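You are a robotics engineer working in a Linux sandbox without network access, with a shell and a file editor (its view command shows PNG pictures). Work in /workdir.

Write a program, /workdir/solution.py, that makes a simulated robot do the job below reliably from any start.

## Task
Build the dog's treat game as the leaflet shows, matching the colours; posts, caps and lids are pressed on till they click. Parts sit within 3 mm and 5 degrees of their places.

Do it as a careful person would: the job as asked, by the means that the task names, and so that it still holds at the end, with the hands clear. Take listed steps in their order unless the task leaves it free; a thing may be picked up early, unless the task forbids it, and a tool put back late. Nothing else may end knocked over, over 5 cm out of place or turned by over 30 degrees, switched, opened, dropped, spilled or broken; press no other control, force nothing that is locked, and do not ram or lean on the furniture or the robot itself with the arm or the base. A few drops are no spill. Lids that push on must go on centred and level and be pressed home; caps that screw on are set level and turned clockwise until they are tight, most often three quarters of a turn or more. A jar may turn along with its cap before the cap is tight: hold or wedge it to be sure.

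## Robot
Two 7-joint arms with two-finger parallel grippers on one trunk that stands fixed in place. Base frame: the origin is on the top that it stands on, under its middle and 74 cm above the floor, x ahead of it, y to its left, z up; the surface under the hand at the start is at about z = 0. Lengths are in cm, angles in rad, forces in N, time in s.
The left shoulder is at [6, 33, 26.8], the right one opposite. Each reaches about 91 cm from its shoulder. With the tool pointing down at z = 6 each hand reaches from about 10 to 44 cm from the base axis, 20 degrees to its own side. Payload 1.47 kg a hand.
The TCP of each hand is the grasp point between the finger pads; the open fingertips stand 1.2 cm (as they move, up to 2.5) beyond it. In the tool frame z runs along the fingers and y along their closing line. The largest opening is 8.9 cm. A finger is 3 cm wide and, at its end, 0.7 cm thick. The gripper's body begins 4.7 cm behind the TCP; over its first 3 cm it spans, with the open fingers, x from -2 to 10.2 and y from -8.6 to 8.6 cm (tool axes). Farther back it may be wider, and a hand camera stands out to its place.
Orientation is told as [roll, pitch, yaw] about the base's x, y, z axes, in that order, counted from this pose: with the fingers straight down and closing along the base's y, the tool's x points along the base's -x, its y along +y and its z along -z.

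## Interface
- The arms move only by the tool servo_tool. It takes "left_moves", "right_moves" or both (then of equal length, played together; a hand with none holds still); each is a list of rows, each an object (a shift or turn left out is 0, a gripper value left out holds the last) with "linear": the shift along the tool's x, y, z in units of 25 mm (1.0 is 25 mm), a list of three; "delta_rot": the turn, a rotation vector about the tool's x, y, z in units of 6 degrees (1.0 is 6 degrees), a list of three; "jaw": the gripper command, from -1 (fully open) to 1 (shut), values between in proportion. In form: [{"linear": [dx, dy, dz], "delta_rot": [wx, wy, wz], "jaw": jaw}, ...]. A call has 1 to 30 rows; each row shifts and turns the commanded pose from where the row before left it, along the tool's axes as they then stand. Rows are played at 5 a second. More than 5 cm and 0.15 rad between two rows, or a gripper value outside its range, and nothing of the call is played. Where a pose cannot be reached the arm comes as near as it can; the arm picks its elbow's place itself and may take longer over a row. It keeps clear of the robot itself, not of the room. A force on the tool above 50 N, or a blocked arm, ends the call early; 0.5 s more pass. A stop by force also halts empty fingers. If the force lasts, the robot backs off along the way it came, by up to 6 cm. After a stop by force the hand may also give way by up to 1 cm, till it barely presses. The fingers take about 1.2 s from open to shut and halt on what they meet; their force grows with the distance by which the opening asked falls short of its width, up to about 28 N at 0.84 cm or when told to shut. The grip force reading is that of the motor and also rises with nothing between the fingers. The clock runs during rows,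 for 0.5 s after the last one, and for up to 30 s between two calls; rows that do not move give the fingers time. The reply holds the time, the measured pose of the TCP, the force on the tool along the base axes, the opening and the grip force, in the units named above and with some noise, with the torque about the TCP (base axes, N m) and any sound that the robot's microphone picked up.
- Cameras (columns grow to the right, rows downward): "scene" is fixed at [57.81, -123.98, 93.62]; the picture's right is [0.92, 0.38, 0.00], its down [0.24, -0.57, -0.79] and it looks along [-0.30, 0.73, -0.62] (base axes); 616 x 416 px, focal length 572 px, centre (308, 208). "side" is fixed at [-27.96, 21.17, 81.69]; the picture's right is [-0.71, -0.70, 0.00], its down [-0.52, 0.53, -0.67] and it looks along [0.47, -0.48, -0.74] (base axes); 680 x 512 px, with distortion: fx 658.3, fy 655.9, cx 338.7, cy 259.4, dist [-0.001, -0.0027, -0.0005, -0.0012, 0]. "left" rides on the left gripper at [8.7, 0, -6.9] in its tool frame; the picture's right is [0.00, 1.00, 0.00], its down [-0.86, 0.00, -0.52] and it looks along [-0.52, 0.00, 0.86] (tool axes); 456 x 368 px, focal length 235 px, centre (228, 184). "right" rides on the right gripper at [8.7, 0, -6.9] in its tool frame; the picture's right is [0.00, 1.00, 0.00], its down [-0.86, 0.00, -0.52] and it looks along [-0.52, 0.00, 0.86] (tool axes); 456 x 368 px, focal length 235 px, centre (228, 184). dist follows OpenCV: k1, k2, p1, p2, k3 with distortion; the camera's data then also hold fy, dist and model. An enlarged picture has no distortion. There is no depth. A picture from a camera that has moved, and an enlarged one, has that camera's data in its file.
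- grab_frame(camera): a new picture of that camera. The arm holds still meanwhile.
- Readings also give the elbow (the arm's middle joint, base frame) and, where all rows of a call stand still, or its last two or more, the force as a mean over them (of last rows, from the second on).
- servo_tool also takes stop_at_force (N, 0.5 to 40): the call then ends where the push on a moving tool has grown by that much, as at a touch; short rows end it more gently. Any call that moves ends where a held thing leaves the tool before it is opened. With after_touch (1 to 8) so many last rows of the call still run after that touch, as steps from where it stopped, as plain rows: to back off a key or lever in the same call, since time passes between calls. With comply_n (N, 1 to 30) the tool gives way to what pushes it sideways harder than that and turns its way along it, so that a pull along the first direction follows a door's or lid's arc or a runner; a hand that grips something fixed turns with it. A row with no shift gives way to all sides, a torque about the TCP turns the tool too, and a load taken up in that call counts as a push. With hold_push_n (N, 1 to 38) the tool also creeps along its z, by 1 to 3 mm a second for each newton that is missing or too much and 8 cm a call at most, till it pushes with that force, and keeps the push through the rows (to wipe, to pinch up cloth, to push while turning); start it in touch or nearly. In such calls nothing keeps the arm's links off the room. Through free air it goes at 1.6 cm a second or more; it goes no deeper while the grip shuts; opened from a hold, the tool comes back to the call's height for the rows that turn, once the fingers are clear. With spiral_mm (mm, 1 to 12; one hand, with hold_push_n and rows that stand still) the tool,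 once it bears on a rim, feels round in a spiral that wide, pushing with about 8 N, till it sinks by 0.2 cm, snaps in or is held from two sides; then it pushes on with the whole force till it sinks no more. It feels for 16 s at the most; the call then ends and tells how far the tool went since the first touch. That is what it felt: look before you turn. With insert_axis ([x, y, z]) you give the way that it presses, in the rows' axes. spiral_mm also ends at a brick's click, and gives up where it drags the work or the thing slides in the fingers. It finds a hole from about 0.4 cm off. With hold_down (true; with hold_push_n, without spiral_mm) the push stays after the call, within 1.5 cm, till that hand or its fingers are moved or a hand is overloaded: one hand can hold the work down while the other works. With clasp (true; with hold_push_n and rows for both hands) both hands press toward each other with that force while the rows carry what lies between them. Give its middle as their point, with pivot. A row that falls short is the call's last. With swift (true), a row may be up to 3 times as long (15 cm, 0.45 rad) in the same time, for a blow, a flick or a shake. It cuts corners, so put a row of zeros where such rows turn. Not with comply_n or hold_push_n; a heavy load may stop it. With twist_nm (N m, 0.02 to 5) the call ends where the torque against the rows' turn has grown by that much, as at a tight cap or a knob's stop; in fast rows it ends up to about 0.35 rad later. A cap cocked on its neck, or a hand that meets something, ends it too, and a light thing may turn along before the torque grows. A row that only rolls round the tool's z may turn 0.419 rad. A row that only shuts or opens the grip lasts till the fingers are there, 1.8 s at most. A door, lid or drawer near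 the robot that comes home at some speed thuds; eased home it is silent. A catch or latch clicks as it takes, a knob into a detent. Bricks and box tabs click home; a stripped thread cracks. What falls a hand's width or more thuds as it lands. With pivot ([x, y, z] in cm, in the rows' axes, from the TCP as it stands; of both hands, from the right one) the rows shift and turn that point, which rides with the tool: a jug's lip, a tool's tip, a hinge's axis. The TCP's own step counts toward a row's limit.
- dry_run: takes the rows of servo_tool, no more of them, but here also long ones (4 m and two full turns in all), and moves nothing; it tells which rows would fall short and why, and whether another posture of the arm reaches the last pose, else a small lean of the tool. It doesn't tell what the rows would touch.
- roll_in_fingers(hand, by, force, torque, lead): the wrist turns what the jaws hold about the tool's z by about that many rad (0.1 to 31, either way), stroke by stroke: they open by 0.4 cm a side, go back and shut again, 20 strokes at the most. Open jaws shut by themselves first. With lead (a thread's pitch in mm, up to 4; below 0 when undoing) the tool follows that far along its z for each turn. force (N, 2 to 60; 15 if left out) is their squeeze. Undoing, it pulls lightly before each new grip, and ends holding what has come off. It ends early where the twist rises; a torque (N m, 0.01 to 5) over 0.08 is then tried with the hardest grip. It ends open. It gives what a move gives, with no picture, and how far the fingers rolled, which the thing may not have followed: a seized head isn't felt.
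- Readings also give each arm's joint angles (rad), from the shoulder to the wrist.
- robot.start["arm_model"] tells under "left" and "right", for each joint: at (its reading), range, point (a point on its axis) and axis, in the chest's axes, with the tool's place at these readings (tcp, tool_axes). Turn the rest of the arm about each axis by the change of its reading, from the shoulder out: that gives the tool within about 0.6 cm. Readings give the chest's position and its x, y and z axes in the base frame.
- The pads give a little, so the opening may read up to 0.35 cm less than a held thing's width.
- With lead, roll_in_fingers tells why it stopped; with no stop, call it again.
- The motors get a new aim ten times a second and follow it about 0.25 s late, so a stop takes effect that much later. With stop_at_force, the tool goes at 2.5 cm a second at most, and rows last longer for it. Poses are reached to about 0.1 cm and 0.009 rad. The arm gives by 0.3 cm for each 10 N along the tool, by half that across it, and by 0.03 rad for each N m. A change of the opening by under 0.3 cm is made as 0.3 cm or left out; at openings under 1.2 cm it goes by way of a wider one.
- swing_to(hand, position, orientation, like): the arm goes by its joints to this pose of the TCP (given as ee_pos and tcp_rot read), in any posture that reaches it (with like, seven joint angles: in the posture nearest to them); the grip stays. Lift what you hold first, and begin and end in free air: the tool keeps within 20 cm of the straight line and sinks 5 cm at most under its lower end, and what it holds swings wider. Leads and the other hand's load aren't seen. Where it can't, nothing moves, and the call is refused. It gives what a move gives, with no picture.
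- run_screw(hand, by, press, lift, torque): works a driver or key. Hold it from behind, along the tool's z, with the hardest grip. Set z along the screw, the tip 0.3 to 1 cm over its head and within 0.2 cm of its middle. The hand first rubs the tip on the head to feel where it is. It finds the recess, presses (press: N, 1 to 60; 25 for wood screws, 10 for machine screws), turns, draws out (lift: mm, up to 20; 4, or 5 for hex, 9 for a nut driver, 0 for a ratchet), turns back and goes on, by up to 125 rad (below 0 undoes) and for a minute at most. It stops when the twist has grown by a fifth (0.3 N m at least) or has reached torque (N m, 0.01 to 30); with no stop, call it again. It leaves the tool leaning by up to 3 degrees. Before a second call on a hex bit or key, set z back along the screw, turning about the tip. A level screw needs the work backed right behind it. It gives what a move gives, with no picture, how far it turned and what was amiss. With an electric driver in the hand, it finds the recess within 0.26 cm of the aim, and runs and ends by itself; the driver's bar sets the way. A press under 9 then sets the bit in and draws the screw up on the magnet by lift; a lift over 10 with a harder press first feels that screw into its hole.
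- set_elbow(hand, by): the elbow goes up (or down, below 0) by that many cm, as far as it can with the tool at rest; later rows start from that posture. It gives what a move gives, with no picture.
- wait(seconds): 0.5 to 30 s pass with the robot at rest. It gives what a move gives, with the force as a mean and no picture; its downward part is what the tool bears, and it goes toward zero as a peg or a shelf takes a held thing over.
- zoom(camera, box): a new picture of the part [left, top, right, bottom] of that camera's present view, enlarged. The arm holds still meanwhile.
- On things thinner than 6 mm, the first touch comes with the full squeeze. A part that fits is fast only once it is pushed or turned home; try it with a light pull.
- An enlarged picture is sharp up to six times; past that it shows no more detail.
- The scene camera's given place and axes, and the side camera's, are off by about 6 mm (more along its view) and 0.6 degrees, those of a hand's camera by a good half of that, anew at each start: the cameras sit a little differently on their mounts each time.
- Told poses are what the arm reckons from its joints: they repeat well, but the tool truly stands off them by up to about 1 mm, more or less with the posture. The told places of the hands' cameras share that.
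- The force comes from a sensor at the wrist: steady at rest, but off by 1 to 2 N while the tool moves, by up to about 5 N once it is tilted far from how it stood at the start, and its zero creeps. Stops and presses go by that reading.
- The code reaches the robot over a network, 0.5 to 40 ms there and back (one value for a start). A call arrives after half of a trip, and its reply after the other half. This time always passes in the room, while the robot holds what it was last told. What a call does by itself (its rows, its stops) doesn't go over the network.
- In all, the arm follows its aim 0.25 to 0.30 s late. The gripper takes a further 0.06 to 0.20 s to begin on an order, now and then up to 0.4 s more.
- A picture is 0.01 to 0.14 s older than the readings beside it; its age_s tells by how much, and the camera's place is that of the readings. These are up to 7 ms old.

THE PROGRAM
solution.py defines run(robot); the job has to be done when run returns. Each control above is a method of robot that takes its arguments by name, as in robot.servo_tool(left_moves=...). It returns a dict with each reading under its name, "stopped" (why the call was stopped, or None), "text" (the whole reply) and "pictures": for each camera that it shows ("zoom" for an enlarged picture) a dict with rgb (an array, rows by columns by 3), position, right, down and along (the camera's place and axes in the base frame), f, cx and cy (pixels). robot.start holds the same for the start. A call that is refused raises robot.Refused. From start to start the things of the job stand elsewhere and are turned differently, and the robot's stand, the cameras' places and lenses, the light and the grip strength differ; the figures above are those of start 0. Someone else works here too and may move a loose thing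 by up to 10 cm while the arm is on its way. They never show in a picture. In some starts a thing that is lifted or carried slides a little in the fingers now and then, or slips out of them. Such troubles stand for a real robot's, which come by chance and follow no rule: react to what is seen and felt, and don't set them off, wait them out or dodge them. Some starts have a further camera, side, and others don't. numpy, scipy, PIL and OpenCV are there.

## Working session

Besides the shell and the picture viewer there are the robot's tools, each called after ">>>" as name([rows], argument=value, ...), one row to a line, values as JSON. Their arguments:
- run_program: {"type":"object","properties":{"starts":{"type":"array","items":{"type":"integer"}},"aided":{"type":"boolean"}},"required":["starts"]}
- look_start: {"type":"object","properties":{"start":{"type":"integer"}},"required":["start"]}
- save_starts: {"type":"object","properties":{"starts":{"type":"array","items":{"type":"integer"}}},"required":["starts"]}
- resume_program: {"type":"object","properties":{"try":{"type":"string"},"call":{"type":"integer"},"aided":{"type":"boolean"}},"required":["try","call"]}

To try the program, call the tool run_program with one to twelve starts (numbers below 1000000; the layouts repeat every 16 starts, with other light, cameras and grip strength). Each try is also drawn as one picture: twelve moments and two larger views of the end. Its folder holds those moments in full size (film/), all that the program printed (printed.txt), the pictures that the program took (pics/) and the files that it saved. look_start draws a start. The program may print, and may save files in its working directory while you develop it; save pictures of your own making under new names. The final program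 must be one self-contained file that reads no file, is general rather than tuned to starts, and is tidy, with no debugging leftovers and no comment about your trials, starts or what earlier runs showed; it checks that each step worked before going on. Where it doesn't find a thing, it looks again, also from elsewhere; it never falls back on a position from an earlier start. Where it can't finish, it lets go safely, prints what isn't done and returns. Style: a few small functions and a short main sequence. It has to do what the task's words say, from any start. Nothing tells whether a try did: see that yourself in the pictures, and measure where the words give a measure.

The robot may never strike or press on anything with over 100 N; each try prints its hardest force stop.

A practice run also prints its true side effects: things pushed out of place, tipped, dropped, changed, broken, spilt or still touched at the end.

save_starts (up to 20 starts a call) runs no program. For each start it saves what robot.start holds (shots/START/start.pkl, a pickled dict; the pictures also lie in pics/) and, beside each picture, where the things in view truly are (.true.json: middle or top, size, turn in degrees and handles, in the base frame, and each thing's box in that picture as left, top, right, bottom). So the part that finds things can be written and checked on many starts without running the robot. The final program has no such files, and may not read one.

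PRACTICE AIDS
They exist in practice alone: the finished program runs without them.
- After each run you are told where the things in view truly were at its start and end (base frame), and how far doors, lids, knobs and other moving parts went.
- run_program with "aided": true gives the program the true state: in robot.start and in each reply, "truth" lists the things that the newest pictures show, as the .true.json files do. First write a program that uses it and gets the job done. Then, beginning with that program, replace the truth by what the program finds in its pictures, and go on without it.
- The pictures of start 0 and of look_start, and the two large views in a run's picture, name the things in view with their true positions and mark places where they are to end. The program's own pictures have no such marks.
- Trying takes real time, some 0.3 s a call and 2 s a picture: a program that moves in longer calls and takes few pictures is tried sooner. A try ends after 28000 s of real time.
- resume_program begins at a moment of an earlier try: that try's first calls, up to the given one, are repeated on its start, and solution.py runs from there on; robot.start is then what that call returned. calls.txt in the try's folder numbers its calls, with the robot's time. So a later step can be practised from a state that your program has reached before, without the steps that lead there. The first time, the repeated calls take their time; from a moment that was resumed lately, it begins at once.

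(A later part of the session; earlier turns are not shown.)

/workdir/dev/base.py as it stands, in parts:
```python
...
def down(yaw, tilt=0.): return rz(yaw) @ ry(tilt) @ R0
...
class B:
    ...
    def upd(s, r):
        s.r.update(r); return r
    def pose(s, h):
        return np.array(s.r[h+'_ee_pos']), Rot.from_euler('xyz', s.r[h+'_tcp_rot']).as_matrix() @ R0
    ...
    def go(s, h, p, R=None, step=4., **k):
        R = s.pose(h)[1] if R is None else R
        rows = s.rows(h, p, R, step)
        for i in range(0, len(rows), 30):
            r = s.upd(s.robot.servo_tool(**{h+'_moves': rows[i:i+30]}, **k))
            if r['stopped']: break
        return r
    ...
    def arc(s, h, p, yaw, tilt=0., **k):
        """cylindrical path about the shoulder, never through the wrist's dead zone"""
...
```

View /workdir/dev/a.png

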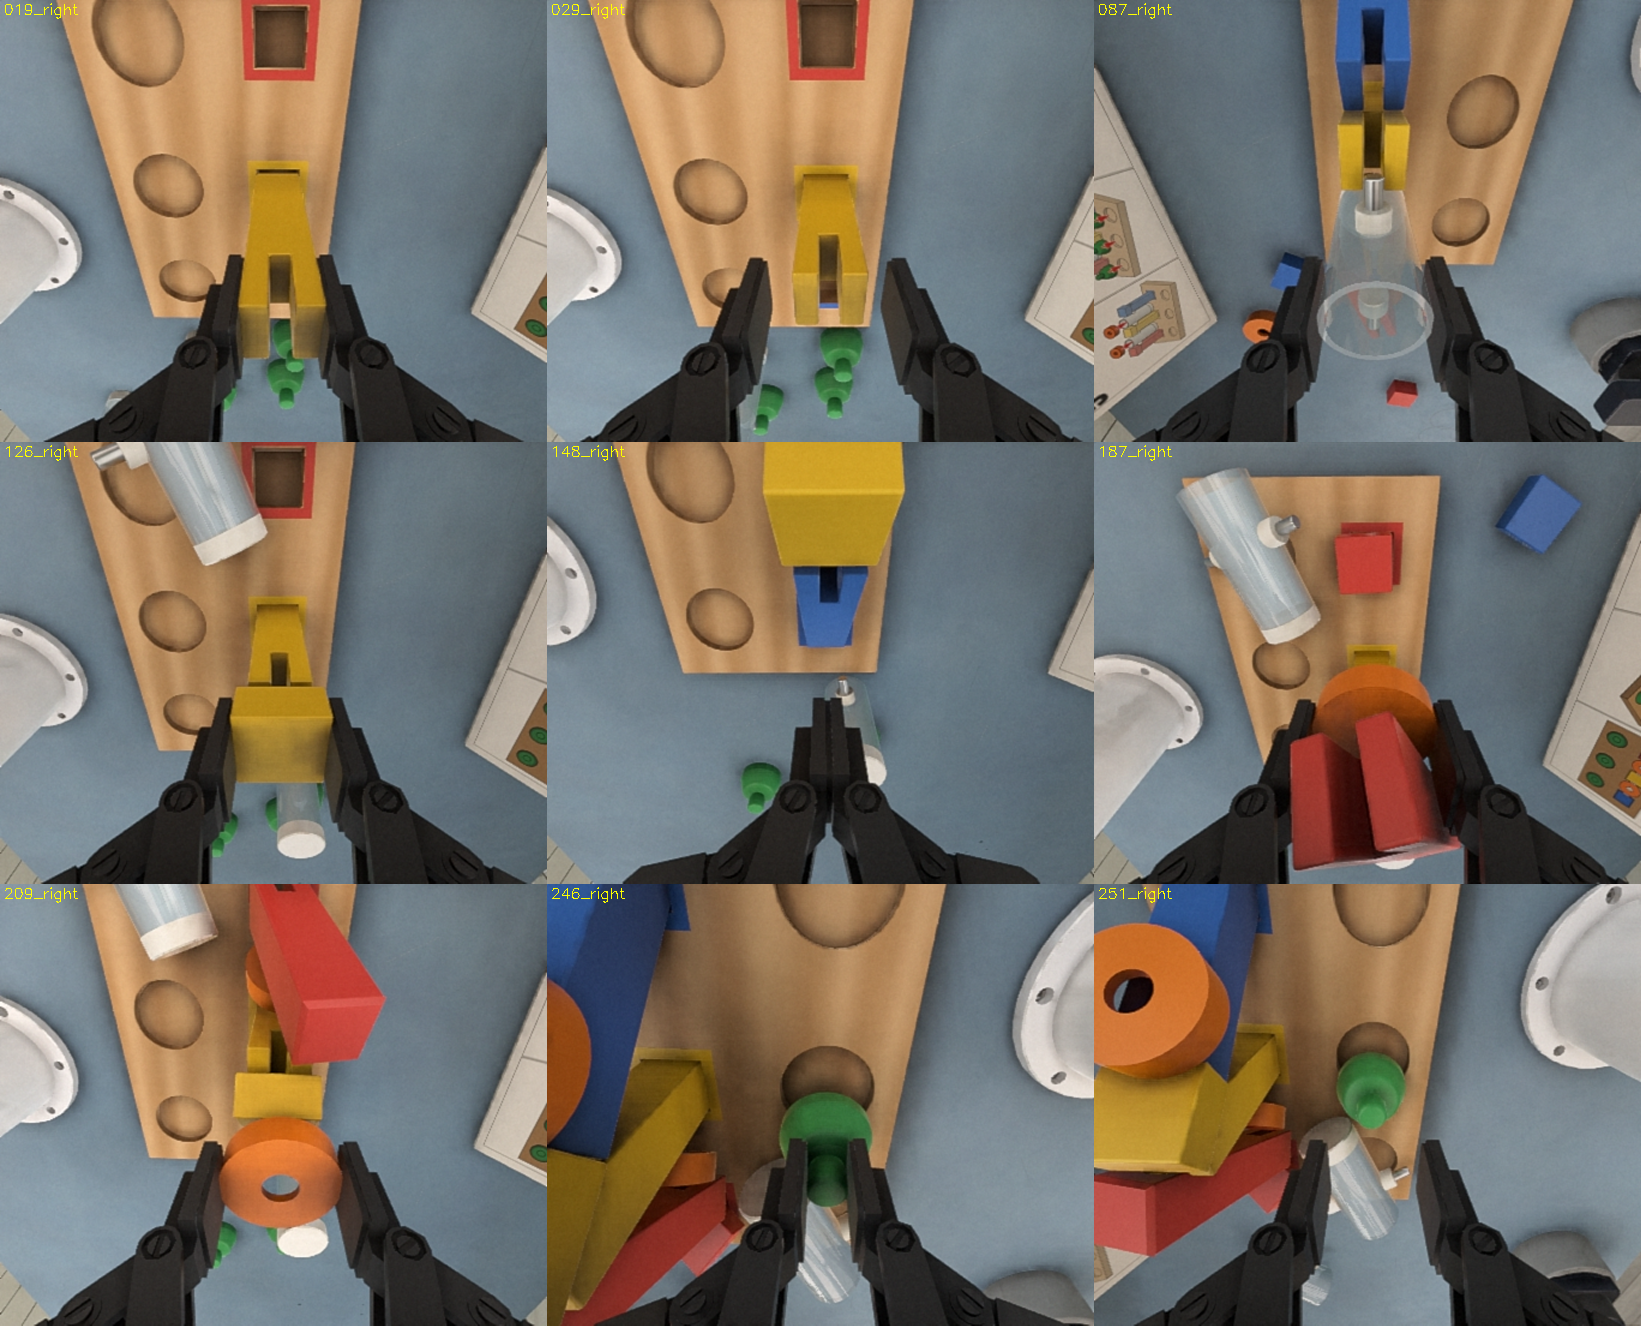

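View /workdir/dev/b.png

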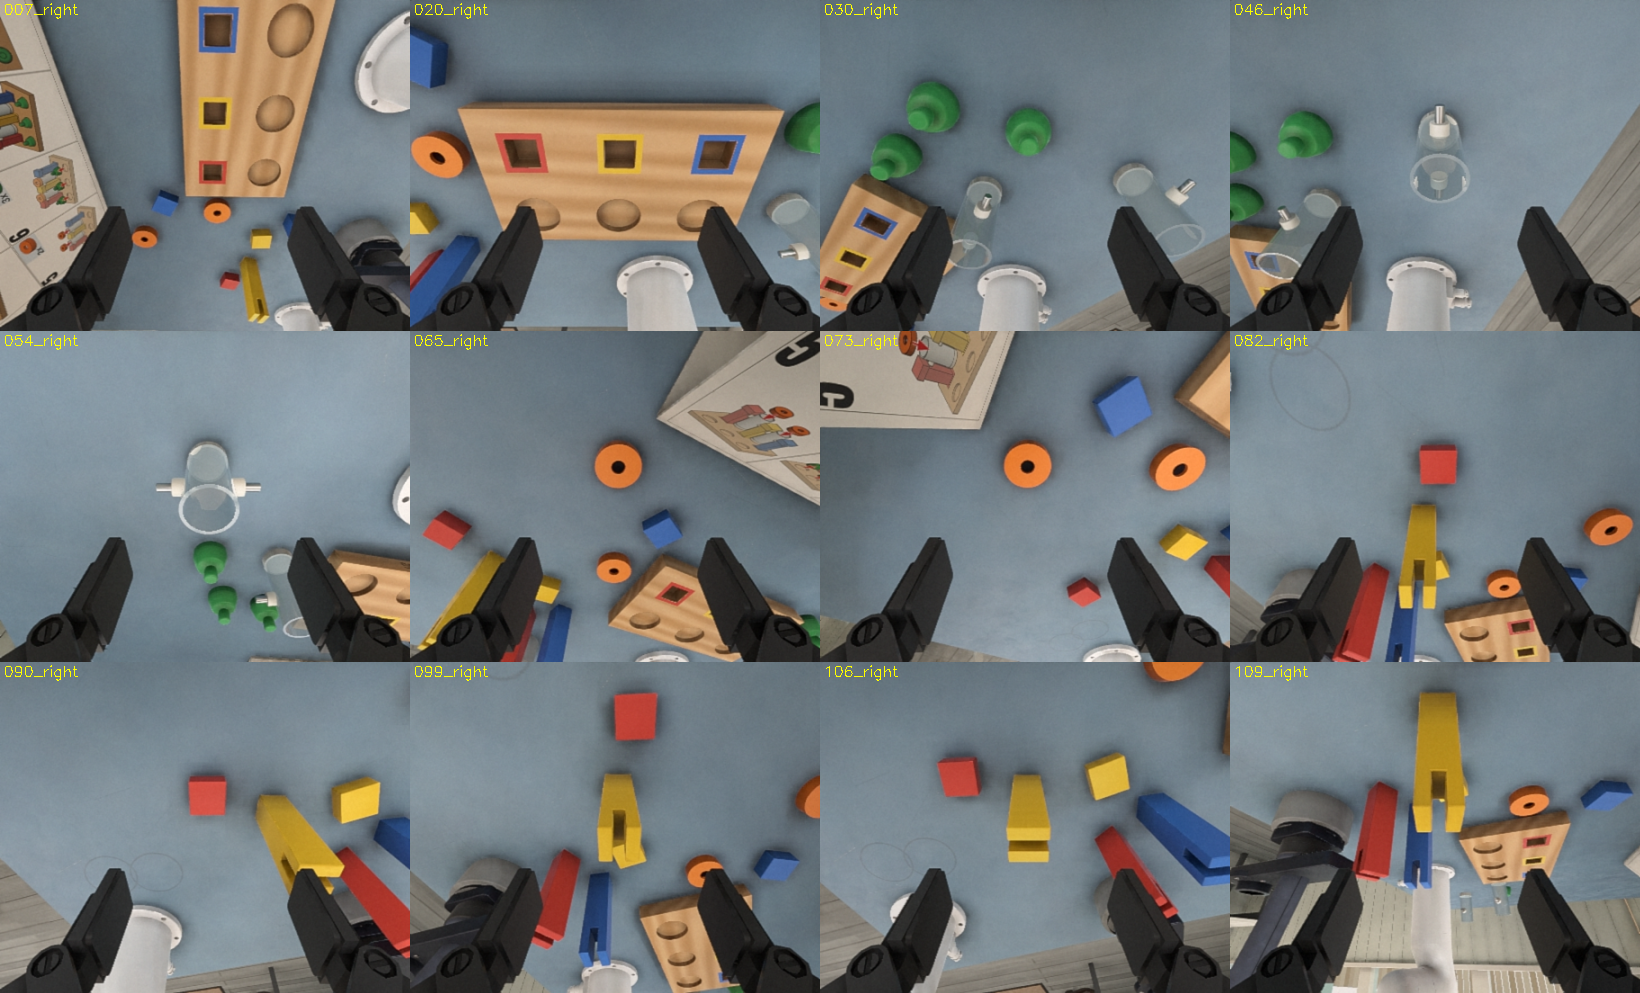

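```bash
cd /workdir; cat > dev/e4.py <<'EOF'
def run(robot):
    b = B(robot); h='right'
    b.go('left', [46,-5,32]); b.arc('left', [40,38,35], np.pi/2)
    b.go(h,[7,-73,30]); by=np.radians(-90.7); R=down(by)
    b.arc(h,[31.2,-27,29],by)
    def err(p,R):
        q,Q=b.pose(h); return np.round((q-p)*10,1), np.round(Rot.from_matrix(Q@R.T).as_rotvec()*1000,0)
    def still(n): return b.upd(robot.servo_tool(right_moves=[{}]*n))
    p=np.array([31.2,-27,16.])
    print('A: repeated corrections')
    for k in range(6):
        b.go(h,p,R); print(k,*err(p,R),b.r['time_s'])
    print('B: still rows')
    for k in range(4):
        still(3); print(k,*err(p,R),b.r['time_s'])
    print('C: open loop small steps in z, 1 mm rows')
    for k in range(10):
        b.upd(robot.servo_tool(right_moves=[{'linear':[0,0,0.04]}]*2)); p=p-[0,0,0.2]; print(k,*err(p,R),b.r['time_s'])
    print('D: open loop 0.3 mm steps in tool x')
    for k in range(12):
        s=1 if k<6 else -1
        b.upd(robot.servo_tool(right_moves=[{'linear':[s*0.012,0,0]}])); p=p+R[:,0]*0.03*s; print(k,*err(p,R),b.r['time_s'])
    print('E: open loop 0.3 mm steps in tool y')
    for k in range(12):
        s=1 if k<6 else -1
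        b.upd(robot.servo_tool(right_moves=[{'linear':[0,s*0.012,0]}])); p=p+R[:,1]*0.03*s; print(k,*err(p,R),b.r['time_s'])
    print('F: closed loop descent, 2 mm')
    p=np.array([31.2,-27,16.]); b.go(h,p,R)
    for k in range(12):
        p=p-[0,0,0.2]; b.go(h,p,R,step=0.1); print(k,*err(p,R),b.r['time_s'])
    print('G: hops')
    for k in range(8):
        b.go(h,p+[0,0,0.3],R); print(k,'up',*err(p+[0,0,.3],R)); b.go(h,p,R,step=0.1); print(k,'dn',*err(p,R))
    print('H: waits')
    for k in range(3):
        b.upd(robot.wait(seconds=2)); print(k,*err(p,R),b.r['time_s'])
    print('I: open loop descent with stop_at_force')
    for k in range(6):
        b.upd(robot.servo_tool(right_moves=[{'linear':[0,0,0.04]}]*3,stop_at_force=3)); p=p-[0,0,0.3]; print(k,*err(p,R),b.r['time_s'])
    print(b.r['text'])
EOF
cat dev/base.py dev/e4.py > solution.py
```

```text
(no output)
```

>>> run_program(starts=[0,16], aided=true)

```text
start 0: the program ran to its end; ended at 98 s after 87 calls; force stops 0; side effects: none; picture: runs/007_start0/film.png
truly, at the start (base frame, cm): treat game board middle [27.2, -27.0, 1.4], turned -91.0 degrees; green cup middle [33.1, -47.0, 2.3], turned 82.0 degrees; green cup middle [32.3, -54.8, 2.3], turned 71.0 degrees; green cup middle [23.0, -58.8, 2.3], turned 129.0 degrees; treat tube middle [22.1, -48.7, 5.0], turned -74.0 degrees; treat tube middle [8.7, -62.0, 5.0], turned -79.0 degrees; red post middle [11.9, 0.7, 6.0], turned -62.0 degrees; red post cap middle [26.6, 15.2, 1.0], turned -108.0 degrees; yellow post middle [22.6, 8.8, 6.0], turned -110.0 degrees; yellow post cap middle [21.0, 0.0, 1.0], turned -88.0 degrees; blue post middle [15.1, -4.7, 6.0], turned -101.0 degrees; blue post cap middle [40.0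, -9.6, 1.0], turned -117.0 degrees; orange lid middle [30.3, -7.6, 0.8], turned 99.0 degrees; orange lid middle [45.2, -0.3, 0.8], turned 118.0 degrees; leaflet middle [61.7, -22.0, 13.3], turned -88.0 degrees
truly, at the end (base frame, cm): treat game board middle [27.2, -27.0, 1.4], turned -91.0 degrees; green cup middle [33.1, -47.0, 2.3], turned 82.0 degrees; green cup middle [32.3, -54.8, 2.3], turned 71.0 degrees; green cup middle [23.0, -58.8, 2.3], turned 129.0 degrees; treat tube middle [22.1, -48.7, 5.0], turned -74.0 degrees; treat tube middle [8.7, -62.0, 5.0], turned -79.0 degrees; red post middle [11.9, 0.7, 6.0], turned -62.0 degrees; red post cap middle [26.6, 15.2, 1.0], turned -108.0 degrees; yellow post middle [22.6, 8.8, 6.0], turned -110.0 degrees; yellow post cap middle [21.0, 0.0, 1.0], turned -88.0 degrees; blue post middle [15.1, -4.7, 6.0], turned -101.0 degrees; blue post cap middle [40.0, -9.6, 1.0], turned -117.0 degrees; orange lid middle [30.3, -7.6, 0.8], turned 99.0 degrees; orange lid middle [45.2, -0.3, 0.8], turned 118.0 degrees; leaflet middle [61.7, -22.0, 13.3], turned -88.0 degrees
47.3
4 [ 0.7 -0.3 -0. ] [ 3. -0.  5.] 48.0
5 [ 0.4 -0.4 -0. ] [ 3. -0.  5.] 48.8
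6 [ 0.7 -0.3 -0. ] [ 3. -0.  5.] 49.6
7 [ 1.  -0.3 -0. ] [ 3. -0.  5.] 50.4
8 [ 0.3 -0.9  0.1] [ 3. -0.  5.] 51.1
9 [ 0.7 -0.8  0.1] [ 3. -0.  5.] 51.9
10 [0.6 0.  0.1] [ 3. -0.  5.] 52.7
11 [0.9 0.  0.1] [ 3. -0.  5.] 53.5
F: closed loop descent, 2 mm
0 [0.4 0.3 0. ] [-7.  4. -3.] 55.2
1 [ 0.  -0.1 -0.3] [ 4. -0.  3.] 56.4
2 [-0.3 -0.1  0.6] [-4. -2.  3.] 57.4
3 [-0.3  0.   0.1] [ 3. -0. -5.] 58.5
4 [-0.1 -0.2 -0. ] [ 4. -0.  3.] 59.7
5 [ 0.2  0.1 -0.3] [-5. -4.  3.] 60.9
6 [ 0.4 -0.1 -0.4] [ 0.  9. -5.] 61.9
7 [ 0.1 -0.3  0.6] [ 5. -3.  3.] 62.9
8 [ 0.   0.5 -0.6] [-5.  0.  2.] 64.0
9 [-0.1  0.3  0.2] [-5.  0. -7.] 65.0
10 [-0.3 -0.9 -0.3] [ 7. -4.  1.] 66.2
11 [0.4 0.6 0.5] [2. 4. 1.] 67.2
G: hops
0 up [-0.5  0.6 -0.2] [-6.  0.  2.]
0 dn [ 0.  -0.4  0.3] [ 5. -4.  2.]
1 up [ 0.1 -0.7 -0.1] [-5.  0.  2.]
1 dn [-0.3  0.3 -0.3] [ 4.  5. -7.]
2 up [ 0.6 -0.1  0.1] [-6.  0.  2.]
2 dn [ 0.1  0.2 -0.3] [ 7. -4.  2.]
3 up [-0.3  0.2 -0.1] [-5.  2.  2.]
3 dn [-0.2  0.1  0.3] [ 7. -1. -7.]
4 up [ 0.4 -0.8 -0.6] [-6.  2.  2.]
4 dn [-0.4 -0.3  0.1] [ 5. -2.  2.]
5 up [1.2 0.8 0.9] [-5.  0.  2.]
5 dn [-0.5 -0.1 -0.8] [ 7. -2. -7.]
6 up [-0.3  0.   0.2] [-5.  2.  2.]
6 dn [ 0.7 -0.6 -0.1] [-5.  4.  2.]
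7 up [-0.1  0.1 -0.3] [ 7. -2.  2.]
7 dn [-0.3  0.2  0.4] [-2. -5.  1.]
H: waits
0 [-0.2  0.2  0.5] [-2. -5.  1.] 86.1
1 [-0.2  0.2  0.5] [-2. -5.  1.] 88.6
2 [-0.2  0.2  0.5] [-2. -5.  1.] 91.1
I: open loop descent with stop_at_force
0 [-0.5  0.   0.4] [-2. -5.  1.] 92.3
1 [-0.5  0.2  0.1] [-2. -5.  1.] 93.5
2 [0.  0.  0.7] [-2. -5.  1.] 94.7
3 [-0.1 -0.1  0.5] [-2. -5.  1.] 95.8
4 [-0.3 -0.1  0.5] [-2. -5.  1.] 97.0
5 [0.1 0.1 0.6] [-2. -5.  1.] 98.2
time_s: 98.2
left_ee_pos: [40.01, 37.95, 35.0]
left_tcp_rot: [-0.002, -0.004, 1.568]
left_force: [-0.4, 0.0, -0.3]
left_moment: [0.0, -0.06, 0.01]
left_finger_gap: 8.89
left_grasp_force: 0.1
left_joint angles: [0.08, -0.463, -0.169, 2.126, -0.079, 1.471, -1.639]
left_elbow: [-2.31, 34.59, 55.31]
right_ee_pos: [31.21, -26.99, 11.86]
right_tcp_rot: [0.005, -0.002, -1.582]
right_force: [0.0, -0.2, -0.1]
right_moment: [0.04, 0.0, 0.02]
right_finger_gap: 8.89
right_grasp_force: 0.1
right_joint angles: [0.012, -0.618, 0.253, 2.913, 0.192, 0.838, -1.47]
right_elbow: [-6.89, -31.8, 53.6]
right joints allow a turn about the tool's z of: [5.061, -2.618]
chest position: [-0.0, 0.0, 26.82]
chest axes: [[1.0, 0.0, 0.0], [0.0, 1.0, 0.0], [0.0, 0.0, 1.0]]

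start 16: the program ran to its end; ended at 99 s after 87 calls; force stops 0; side effects: none; picture: runs/007_start16/film.png
truly, at the start (base frame, cm): treat game board middle [27.2, -27.0, 1.4], turned -91.0 degrees; green cup middle [33.1, -47.0, 2.3], turned 82.0 degrees; green cup middle [32.3, -54.8, 2.3], turned 71.0 degrees; green cup middle [23.0, -58.8, 2.3], turned 129.0 degrees; treat tube middle [22.1, -48.7, 5.0], turned -74.0 degrees; treat tube middle [8.7, -62.0, 5.0], turned -79.0 degrees; red post middle [11.9, 0.7, 6.0], turned -62.0 degrees; red post cap middle [26.6, 15.2, 1.0], turned -108.0 degrees; yellow post middle [22.6, 8.8, 6.0], turned -110.0 degrees; yellow post cap middle [21.0, 0.0, 1.0], turned -88.0 degrees; blue post middle [15.1, -4.7, 6.0], turned -101.0 degrees; blue post cap middle [40.0, -9.6, 1.0], turned -117.0 degrees; orange lid middle [30.3, -7.6, 0.8], turned 99.0 degrees; orange lid middle [45.2, -0.3, 0.8], turned 118.0 degrees; leaflet middle [61.7, -22.0, 13.3], turned -88.0 degrees
truly, at the end (base frame, cm): treat game board middle [27.2, -27.0, 1.4], turned -91.0 degrees; green cup middle [33.1, -47.0, 2.3], turned 82.0 degrees; green cup middle [32.3, -54.8, 2.3], turned 71.0 degrees; green cup middle [23.0, -58.8, 2.3], turned 129.0 degrees; treat tube middle [22.1, -48.7, 5.0], turned -74.0 degrees; treat tube middle [8.7, -62.0, 5.0], turned -79.0 degrees; red post middle [11.9, 0.7, 6.0], turned -62.0 degrees; red post cap middle [26.6, 15.2, 1.0], turned -108.0 degrees; yellow post middle [22.6, 8.8, 6.0], turned -110.0 degrees; yellow post cap middle [21.0, 0.0, 1.0], turned -88.0 degrees; blue post middle [15.1, -4.7, 6.0], turned -101.0 degrees; blue post cap middle [40.0, -9.6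, 1.0], turned -117.0 degrees; orange lid middle [30.3, -7.6, 0.8], turned 99.0 degrees; orange lid middle [45.2, -0.3, 0.8], turned 118.0 degrees; leaflet middle [61.7, -22.0, 13.3], turned -88.0 degrees
  0.] 47.8
4 [-0.4 -0.1 -0.6] [-2. -2.  0.] 48.5
5 [-0.7 -0.1 -0.6] [-2. -2.  0.] 49.3
6 [-0.4 -0.1 -0.6] [-2. -2.  0.] 50.1
7 [-0.1 -0.1 -0.6] [-2. -2.  0.] 50.9
8 [ 0.2 -0.1 -0.6] [-2. -2.  0.] 51.7
9 [-1.  -0.3 -0.9] [-2. -2.  0.] 52.5
10 [-0.5 -0.3 -0.7] [-2. -2.  0.] 53.2
11 [-0.3 -0.3 -0.8] [-2. -2.  0.] 54.0
F: closed loop descent, 2 mm
0 [ 0.8 -0.1 -0.3] [-3.  5.  0.] 56.2
1 [-0.6 -0.6 -0.6] [5. 2. 0.] 57.2
2 [0.1 0.6 0.3] [-0. -7.  0.] 58.2
3 [-0.4 -0.4  0.4] [-0. -7. -2.] 59.4
4 [ 0.2 -0.2 -0.1] [-4.  5. -2.] 60.5
5 [ 0.3 -0.2 -0. ] [ 5.  2. -2.] 61.5
6 [-0.7  0.4 -0.4] [ 5.  2. -2.] 62.7
7 [ 0.3 -0.2 -0.9] [-9. -2.  0.] 63.7
8 [ 0.6 -0.3  0.4] [5. 1. 9.] 64.7
9 [-0.4  0.4 -0.1] [-9. -2. -2.] 65.8
10 [-0.4  0.2  0.9] [ 5.  2. -2.] 66.8
11 [ 0.9 -0.3 -0.3] [ 5.  2. -2.] 68.0
G: hops
0 up [-0.3  0.4 -0. ] [-7. -1.  0.]
0 dn [ 0.2  0.5 -0.9] [-0. -5. -2.]
1 up [-0.7 -0.8  0.2] [5. 2. 7.]
1 dn [ 1.  -0.2  0.5] [-2.  5. -1.]
2 up [-0.5  0.2 -0.6] [-0. -7. -2.]
2 dn [0.  0.  0.5] [-2.  5. -2.]
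3 up [-0.2  0.3 -0.6] [ 5.  2. -3.]
3 dn [ 0.8 -0.4  0.5] [-0. -7.  7.]
4 up [0.  0.1 0.4] [-4.  4. -2.]
4 dn [-0.1  0.2 -0.6] [-0. -5. -2.]
5 up [-0.2  0.  -0.4] [-4.  7. -2.]
5 dn [ 0.3 -0.1  0.4] [5. 2. 2.]
6 up [-0.1 -0.1 -0.6] [-0. -5.  7.]
6 dn [ 0.2 -0.1  0.2] [-0. -5. -2.]
7 up [-0.7  0.2  0.5] [-4.  5. -2.]
7 dn [ 0.6 -0.3 -0.9] [ 5.  2. -2.]
H: waits
0 [ 0.6 -0.3 -0.7] [ 5.  2. -2.] 87.2
1 [ 0.6 -0.3 -0.7] [ 5.  2. -2.] 89.7
2 [ 0.6 -0.3 -0.7] [ 5.  2. -2.] 92.2
I: open loop descent with stop_at_force
0 [ 0.4 -0.3  0.1] [ 5.  2. -2.] 93.4
1 [ 0.4 -0.5 -0.5] [ 5.  2. -2.] 94.6
2 [-0.4  0.2 -0.7] [ 5.  2. -2.] 95.8
3 [ 0.   0.3 -0.9] [ 5.  2. -2.] 97.0
4 [ 0.1  0.2 -0. ] [ 5.  2. -2.] 98.1
5 [ 0.2  0.  -0.8] [ 5.  3. -2.] 99.3
time_s: 99.3
left_ee_pos: [40.04, 37.97, 35.04]
left_tcp_rot: [0.0, 0.001, 1.571]
left_force: [0.2, -0.2, -0.2]
left_moment: [0.04, 0.03, 0.01]
left_finger_gap: 8.9
left_grasp_force: 0.1
left_joint angles: [0.223, -0.475, -0.279, 2.122, -0.126, 1.48, -1.587]
left_elbow: [-2.4, 36.38, 55.2]
right_ee_pos: [31.22, -27.0, 11.72]
right_tcp_rot: [-0.003, 0.005, -1.585]
right_force: [0.2, 0.0, 0.2]
right_moment: [0.0, 0.05, 0.0]
right_finger_gap: 8.9
right_grasp_force: 0.1
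right_joint angles: [0.117, -0.597, 0.129, 2.911, 0.105, 0.827, -1.403]
right_elbow: [-6.11, -33.72, 54.0]
right joints allow a turn about the tool's z of: [5.061, -2.618]
chest position: [0.0, -0.0, 26.81]
chest axes: [[1.0, 0.0, 0.0], [0.0, 1.0, 0.0], [0.0, 0.0, 1.0]]
```

```bash
cd /workdir; ls -la --time-style=full-iso runs runs/*_start16 | head -30
```

```text
runs:
total 32
drwxr-xr-x 8 agent agent 4096 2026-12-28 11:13:20.263647162 +0000 .
drwxr-xr-x 7 agent agent 4096 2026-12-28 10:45:35.775721912 +0000 ..
drwxr-xr-x 4 agent agent 4096 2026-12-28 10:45:44.035721541 +0000 002_start3
drwxr-xr-x 4 agent agent 4096 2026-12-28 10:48:14.243714796 +0000 003_start0
drwxr-xr-x 4 agent agent 4096 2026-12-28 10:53:08.423701584 +0000 004_start0
drwxr-xr-x 4 agent agent 4096 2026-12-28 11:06:44.031664956 +0000 006_start0
drwxr-xr-x 4 agent agent 4096 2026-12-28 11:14:42.627643463 +0000 007_start0
drwxr-xr-x 4 agent agent 4096 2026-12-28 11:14:45.079643353 +0000 007_start16

runs/007_start16:
total 1328
drwxr-xr-x 4 agent agent    4096 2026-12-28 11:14:45.079643353 +0000 .
drwxr-xr-x 8 agent agent    4096 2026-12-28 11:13:20.263647162 +0000 ..
-rw-r--r-- 1 agent agent    1797 1970-01-01 00:00:00.000000000 +0000 calls.txt
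drwxr-xr-x 2 agent agent    4096 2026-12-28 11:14:45.067643354 +0000 film
-rw-r--r-- 1 agent agent 1320069 1970-01-01 00:00:00.000000000 +0000 film.png
drwxr-xr-x 2 agent agent    4096 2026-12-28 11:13:20.377247600 +0000 pics
-rw-r--r-- 1 agent agent    4267 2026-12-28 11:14:38.875643632 +0000 printed.txt
-rw-r--r-- 1 agent agent    5459 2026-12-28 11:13:19.897521598 +0000 solution.py
```

```bash
cd /workdir; head -55 runs/007_start0/printed.txt | cut -c1-150; sed -n 3,52p runs/007_start16/printed.txt
```

```text
arc left [40 38 35] 1.57 err [-0.02 -0.04 -0.01] [0.08, -0.464, -0.169, 2.128, -0.079, 1.471, -1.639] [-2.4, 34.59, 55.31] None
arc right [ 31.2 -27.   29. ] -1.58 err [ 0.04 -0.1  -0.16] [-0.014, -0.787, 0.171, 2.505, 0.126, 1.419, -1.468] [-11.09, -31.91, 51.1] None
A: repeated corrections
0 [0.4 0.5 0.3] [-4. -2.  5.] 16.5
1 [0.3 0.4 0.2] [ 5. -0. -4.] 17.3
2 [-0.3 -0.9  0.1] [-4. -4. -3.] 18.1
3 [0.2 0.5 0.3] [ 5. -0.  5.] 18.9
4 [-0.7  0.3 -0.8] [-7.  3. -4.] 19.6
5 [ 0.6 -0.5  0.3] [ 3. -0.  5.] 20.4
B: still rows
0 [ 0.6 -0.4  0.3] [ 3. -0.  5.] 21.6
1 [ 0.6 -0.4  0.3] [ 3. -0.  5.] 22.8
2 [ 0.6 -0.4  0.3] [ 3. -0.  5.] 23.9
3 [ 0.6 -0.4  0.3] [ 3. -0.  5.] 25.1
C: open loop small steps in z, 1 mm rows
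0 [ 0.8 -0.4  0. ] [ 3. -0.  5.] 26.1
1 [ 0.8 -0.6 -0.1] [ 3. -0.  5.] 27.1
2 [ 0.6 -0.6 -0.2] [ 3. -0.  5.] 28.0
3 [ 0.6 -0.7 -0.3] [ 3. -0.  5.] 29.0
4 [ 0.4 -0.5  0.7] [ 3. -0.  5.] 30.0
5 [ 0.6 -0.7  0.5] [ 3. -0.  5.] 31.0
6 [ 0.8 -0.6  0.4] [ 3. -0.  5.] 31.9
7 [ 0.7 -0.6  0.3] [ 3. -0.  5.] 32.9
8 [0.4 0.1 0.1] [ 3. -0.  5.] 33.9
9 [-0.1 -0.3  0.1] [ 3. -0.  5.] 34.9
D: open loop 0.3 mm steps in tool x
0 [-0.  -0.5  0.3] [ 3. -0.  5.] 35.6
1 [-0.  -0.8  0.3] [ 3. -0.  5.] 36.4
2 [ 0.5  0.2 -0.1] [ 3. -0.  5.] 37.2
3 [ 0.4 -0.1 -0.1] [ 3. -0.  5.] 38.0
4 [ 0.5 -0.4 -0.1] [ 3. -0.  5.] 38.7
5 [ 0.5 -0.7 -0.1] [ 3. -0.  5.] 39.5
6 [ 0.5 -0.4 -0.1] [ 3. -0.  5.] 40.3
7 [ 0.5 -0.1 -0.1] [ 3. -0.  5.] 41.1
8 [ 0.5  0.2 -0.1] [ 3. -0.  5.] 41.8
9 [ 1.  -0.6  0.1] [ 5. -0.  5.] 42.6
10 [ 0.9 -0.3  0.1] [ 3. -0.  5.] 43.4
11 [-0.1 -0.3 -0. ] [ 3. -0.  5.] 44.2
E: open loop 0.3 mm steps in tool y
0 [ 0.7  0.1 -0. ] [ 3. -0.  5.] 44.9
1 [ 0.4  0.1 -0. ] [ 3. -0.  5.] 45.7
2 [ 0.1  0.1 -0. ] [ 3. -0.  5.] 46.5
3 [ 1.  -0.4 -0. ] [ 5. -0.  5.] 47.3
4 [ 0.7 -0.3 -0. ] [ 3. -0.  5.] 48.0
5 [ 0.4 -0.4 -0. ] [ 3. -0.  5.] 48.8
6 [ 0.7 -0.3 -0. ] [ 3. -0.  5.] 49.6
7 [ 1.  -0.3 -0. ] [ 3. -0.  5.] 50.4
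8 [ 0.3 -0.9  0.1] [ 3. -0.  5.] 51.1
9 [ 0.7 -0.8  0.1] [ 3. -0.  5.] 51.9
10 [0.6 0.  0.1] [ 3. -0.  5.] 52.7
11 [0.9 0.  0.1] [ 3. -0.  5.] 53.5
F: closed loop descent, 2 mm
0 [0.4 0.3 0. ] [-7.  4. -3.] 55.2
1 [ 0.  -0.1 -0.3] [ 4. -0.  3.] 56.4
2 [-0.3 -0.1  0.6] [-4. -2.  3.] 57.4
A: repeated corrections
0 [-0.2 -0.2 -0.1] [-2.  2.  0.] 16.8
1 [-0.2 -0.4  0.4] [-2. -2.  0.] 17.6
2 [0.3 0.6 0.5] [-2. -2.  0.] 18.3
3 [-0.3 -0.5 -0.5] [3. 7. 0.] 19.1
4 [0.3 0.5 0.3] [ 7. -5. -0.] 19.9
5 [-0.1 -0.4  0.4] [-2. -2.  0.] 20.7
B: still rows
0 [-0.1 -0.3  0.3] [-2. -2.  0.] 21.9
1 [-0.1 -0.3  0.3] [-2. -2.  0.] 23.1
2 [-0.1 -0.3  0.3] [-2. -2.  0.] 24.2
3 [-0.1 -0.3  0.3] [-2. -2.  0.] 25.4
C: open loop small steps in z, 1 mm rows
0 [ 0.  -0.6 -0.1] [-2.  0.  0.] 26.4
1 [-0.5 -0.4 -0.5] [-2.  0.  0.] 27.4
2 [-0.5 -0.5 -0.5] [-2. -2.  0.] 28.4
3 [-0.1 -0.4 -0.5] [-2. -2.  0.] 29.4
4 [-0.4 -0.6 -0.3] [-2. -2.  0.] 30.3
5 [-0.4 -0.3  0.4] [-2. -2.  0.] 31.3
6 [-0.3 -0.6  0.5] [-2. -2.  0.] 32.3
7 [-0.6 -0.5  0.1] [-2. -2.  0.] 33.3
8 [-0.4 -0.5 -0.2] [-2. -2.  0.] 34.3
9 [-0.3 -0.6 -0.6] [-2.  0.  0.] 35.2
D: open loop 0.3 mm steps in tool x
0 [-0.1 -0.9 -0.3] [-2. -2.  0.] 36.0
1 [-0.1 -1.2 -0.3] [-2. -2.  0.] 36.8
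2 [-0.5  0.2 -0.4] [-2. -2.  0.] 37.6
3 [-0.5 -0.2 -0.4] [-2. -2.  0.] 38.4
4 [-0.5 -0.5 -0.4] [-2. -2.  0.] 39.2
5 [-0.5 -0.8 -0.4] [-2. -2.  0.] 40.0
6 [-0.5 -0.5 -0.4] [-2. -2.  0.] 40.7
7 [-0.5 -0.2 -0.4] [-2. -2.  0.] 41.5
8 [-0.5  0.1 -0.4] [-2. -2.  0.] 42.3
9 [-0.5  0.4 -0.4] [-2. -2.  0.] 43.1
10 [-0.2 -0.7 -0.3] [-2. -2. -2.] 43.9
11 [-0.2 -0.3 -0.4] [-2. -2.  0.] 44.6
E: open loop 0.3 mm steps in tool y
0 [-0.5 -0.3 -0.3] [-2. -2.  0.] 45.4
1 [-0.8 -0.3 -0.3] [-2. -2.  0.] 46.2
2 [-1.1 -0.3 -0.3] [-2. -2.  0.] 47.0
3 [ 0.1  0.  -0.5] [-2. -2.  0.] 47.8
4 [-0.4 -0.1 -0.6] [-2. -2.  0.] 48.5
5 [-0.7 -0.1 -0.6] [-2. -2.  0.] 49.3
6 [-0.4 -0.1 -0.6] [-2. -2.  0.] 50.1
7 [-0.1 -0.1 -0.6] [-2. -2.  0.] 50.9
8 [ 0.2 -0.1 -0.6] [-2. -2.  0.] 51.7
9 [-1.  -0.3 -0.9] [-2. -2.  0.] 52.5
10 [-0.5 -0.3 -0.7] [-2. -2.  0.] 53.2
11 [-0.3 -0.3 -0.8] [-2. -2.  0.] 54.0
F: closed loop descent, 2 mm
```

```bash
cd /workdir; cat > dev/e4.py <<'EOF'
def run(robot):
    b = B(robot); h='right'
    b.go('left', [46,-5,32]); b.arc('left', [40,38,35], np.pi/2)
    b.go(h,[7,-73,30]); by=np.radians(-60.7); R=down(by)
    b.arc(h,[35.2,-15,29],by)
    p=np.array([35.2,-15,18.]); b.go(h,p,R); p,R=b.pose(h)
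    def show(k):
        q,Q=b.pose(h); print(k,np.round(R.T@(q-p)*10,1), np.round(Rot.from_matrix(R.T@Q).as_rotvec()*1000,0), b.r['right_joint angles'])
    for ax in range(3):
        print('shift',ax)
        for k in range(22):
            v=[0,0,0]; v[ax]=0.008*(1 if k<16 else -1)
            b.upd(robot.servo_tool(right_moves=[{'linear':v}])); show(k)
    for ax in range(3):
        print('turn',ax)
        for k in range(14):
            v=[0,0,0]; v[ax]=0.002/np.radians(6)*(1 if k<10 else -1)
            b.upd(robot.servo_tool(right_moves=[{'delta_rot':v}])); show(k)
EOF
cat dev/base.py dev/e4.py > solution.py
```

```text
(no output)
```

>>> run_program(starts=[0], aided=true)

```text
start 0: the program ran to its end; ended at 101 s after 114 calls; force stops 0; side effects: none; picture: runs/008_start0/film.png
truly, at the start (base frame, cm): treat game board middle [27.2, -27.0, 1.4], turned -91.0 degrees; green cup middle [33.1, -47.0, 2.3], turned 82.0 degrees; green cup middle [32.3, -54.8, 2.3], turned 71.0 degrees; green cup middle [23.0, -58.8, 2.3], turned 129.0 degrees; treat tube middle [22.1, -48.7, 5.0], turned -74.0 degrees; treat tube middle [8.7, -62.0, 5.0], turned -79.0 degrees; red post middle [11.9, 0.7, 6.0], turned -62.0 degrees; red post cap middle [26.6, 15.2, 1.0], turned -108.0 degrees; yellow post middle [22.6, 8.8, 6.0], turned -110.0 degrees; yellow post cap middle [21.0, 0.0, 1.0], turned -88.0 degrees; blue post middle [15.1, -4.7, 6.0], turned -101.0 degrees; blue post cap middle [40.0, -9.6, 1.0], turned -117.0 degrees; orange lid middle [30.3, -7.6, 0.8], turned 99.0 degrees; orange lid middle [45.2, -0.3, 0.8], turned 118.0 degrees; leaflet middle [61.7, -22.0, 13.3], turned -88.0 degrees
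truly, at the end (base frame, cm): treat game board middle [27.2, -27.0, 1.4], turned -91.0 degrees; green cup middle [33.1, -47.0, 2.3], turned 82.0 degrees; green cup middle [32.3, -54.8, 2.3], turned 71.0 degrees; green cup middle [23.0, -58.8, 2.3], turned 129.0 degrees; treat tube middle [22.1, -48.7, 5.0], turned -74.0 degrees; treat tube middle [8.7, -62.0, 5.0], turned -79.0 degrees; red post middle [11.9, 0.7, 6.0], turned -62.0 degrees; red post cap middle [26.6, 15.2, 1.0], turned -108.0 degrees; yellow post middle [22.6, 8.8, 6.0], turned -110.0 degrees; yellow post cap middle [21.0, 0.0, 1.0], turned -88.0 degrees; blue post middle [15.1, -4.7, 6.0], turned -101.0 degrees; blue post cap middle [40.0, -9.6, 1.0], turned -117.0 degrees; orange lid middle [30.3, -7.6, 0.8], turned 99.0 degrees; orange lid middle [45.2, -0.3, 0.8], turned 118.0 degrees; leaflet middle [61.7, -22.0, 13.3], turned -88.0 degrees
7, 0.215, 0.993, -1.7]
12 [1.6 2.5 1.7] [ 5.  2. -0.] [0.042, -0.398, 0.494, 2.536, 0.218, 0.984, -1.702]
13 [1.7 2.6 1.7] [ 5.  2. -0.] [0.042, -0.396, 0.494, 2.536, 0.218, 0.984, -1.702]
turn 1
0 [1.7 2.6 1.7] [ 5.  2. -0.] [0.042, -0.396, 0.494, 2.536, 0.218, 0.984, -1.702]
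1 [1.7 2.6 1.7] [ 5.  2. -0.] [0.042, -0.396, 0.494, 2.536, 0.218, 0.984, -1.702]
2 [1.5 2.6 1.7] [ 5. 11.  1.] [0.044, -0.396, 0.487, 2.536, 0.227, 0.984, -1.71]
3 [1.6 2.5 1.7] [ 5. 11.  1.] [0.044, -0.396, 0.487, 2.536, 0.227, 0.984, -1.71]
4 [1.5 2.6 1.7] [ 5. 11.  1.] [0.044, -0.396, 0.487, 2.536, 0.227, 0.984, -1.71]
5 [1.5 2.6 1.7] [ 5. 11.  1.] [0.044, -0.396, 0.487, 2.536, 0.227, 0.984, -1.71]
6 [1.5 2.6 1.7] [ 5. 11.  1.] [0.044, -0.396, 0.487, 2.536, 0.227, 0.984, -1.71]
7 [1.5 2.5 1.8] [ 4. 20. -0.] [0.045, -0.396, 0.482, 2.538, 0.234, 0.984, -1.719]
8 [1.5 2.5 1.8] [ 4. 20. -0.] [0.045, -0.396, 0.482, 2.538, 0.234, 0.984, -1.719]
9 [1.5 2.5 1.8] [ 4. 20. -0.] [0.045, -0.396, 0.482, 2.538, 0.234, 0.984, -1.719]
10 [1.5 2.5 1.8] [ 4. 20. -0.] [0.045, -0.396, 0.482, 2.538, 0.234, 0.984, -1.719]
11 [1.5 2.5 1.8] [ 4. 20. -0.] [0.045, -0.396, 0.482, 2.538, 0.234, 0.984, -1.719]
12 [1.5 2.5 1.8] [ 4. 20. -0.] [0.045, -0.396, 0.482, 2.538, 0.234, 0.984, -1.719]
13 [1.5 2.5 1.8] [ 5.  9. -2.] [0.044, -0.396, 0.487, 2.536, 0.225, 0.984, -1.71]
turn 2
0 [1.5 2.6 1.8] [ 5. 11. -0.] [0.045, -0.396, 0.487, 2.536, 0.227, 0.984, -1.71]
1 [1.6 2.5 1.9] [ 5. 11.  9.] [0.044, -0.396, 0.489, 2.536, 0.227, 0.984, -1.703]
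2 [1.5 2.5 1.8] [ 5. 11.  9.] [0.044, -0.396, 0.489, 2.536, 0.227, 0.984, -1.703]
3 [1.6 2.5 1.8] [ 5. 11.  9.] [0.044, -0.396, 0.489, 2.536, 0.227, 0.984, -1.703]
4 [1.5 2.5 1.8] [ 5. 11.  9.] [0.044, -0.396, 0.489, 2.536, 0.227, 0.984, -1.703]
5 [1.6 2.5 1.8] [ 5. 11.  9.] [0.044, -0.396, 0.489, 2.536, 0.227, 0.984, -1.703]
6 [1.6 2.5 1.9] [ 6. 11. 17.] [0.042, -0.398, 0.489, 2.538, 0.229, 0.984, -1.695]
7 [1.5 2.5 1.9] [ 6. 11. 17.] [0.042, -0.398, 0.489, 2.538, 0.229, 0.984, -1.695]
8 [1.5 2.5 1.9] [ 6. 11. 17.] [0.042, -0.398, 0.489, 2.538, 0.229, 0.984, -1.695]
9 [1.5 2.5 1.9] [ 6. 11. 17.] [0.042, -0.398, 0.489, 2.538, 0.229, 0.984, -1.695]
10 [1.5 2.5 1.9] [ 6. 11. 17.] [0.042, -0.398, 0.489, 2.538, 0.229, 0.984, -1.695]
11 [1.5 2.5 1.9] [ 6. 11. 17.] [0.042, -0.398, 0.489, 2.538, 0.229, 0.984, -1.695]
12 [1.5 2.5 1.9] [ 6. 11. 17.] [0.042, -0.398, 0.489, 2.538, 0.229, 0.984, -1.695]
13 [1.5 2.5 1.9] [ 6. 11. 17.] [0.042, -0.398, 0.489, 2.538, 0.229, 0.984, -1.695]
```

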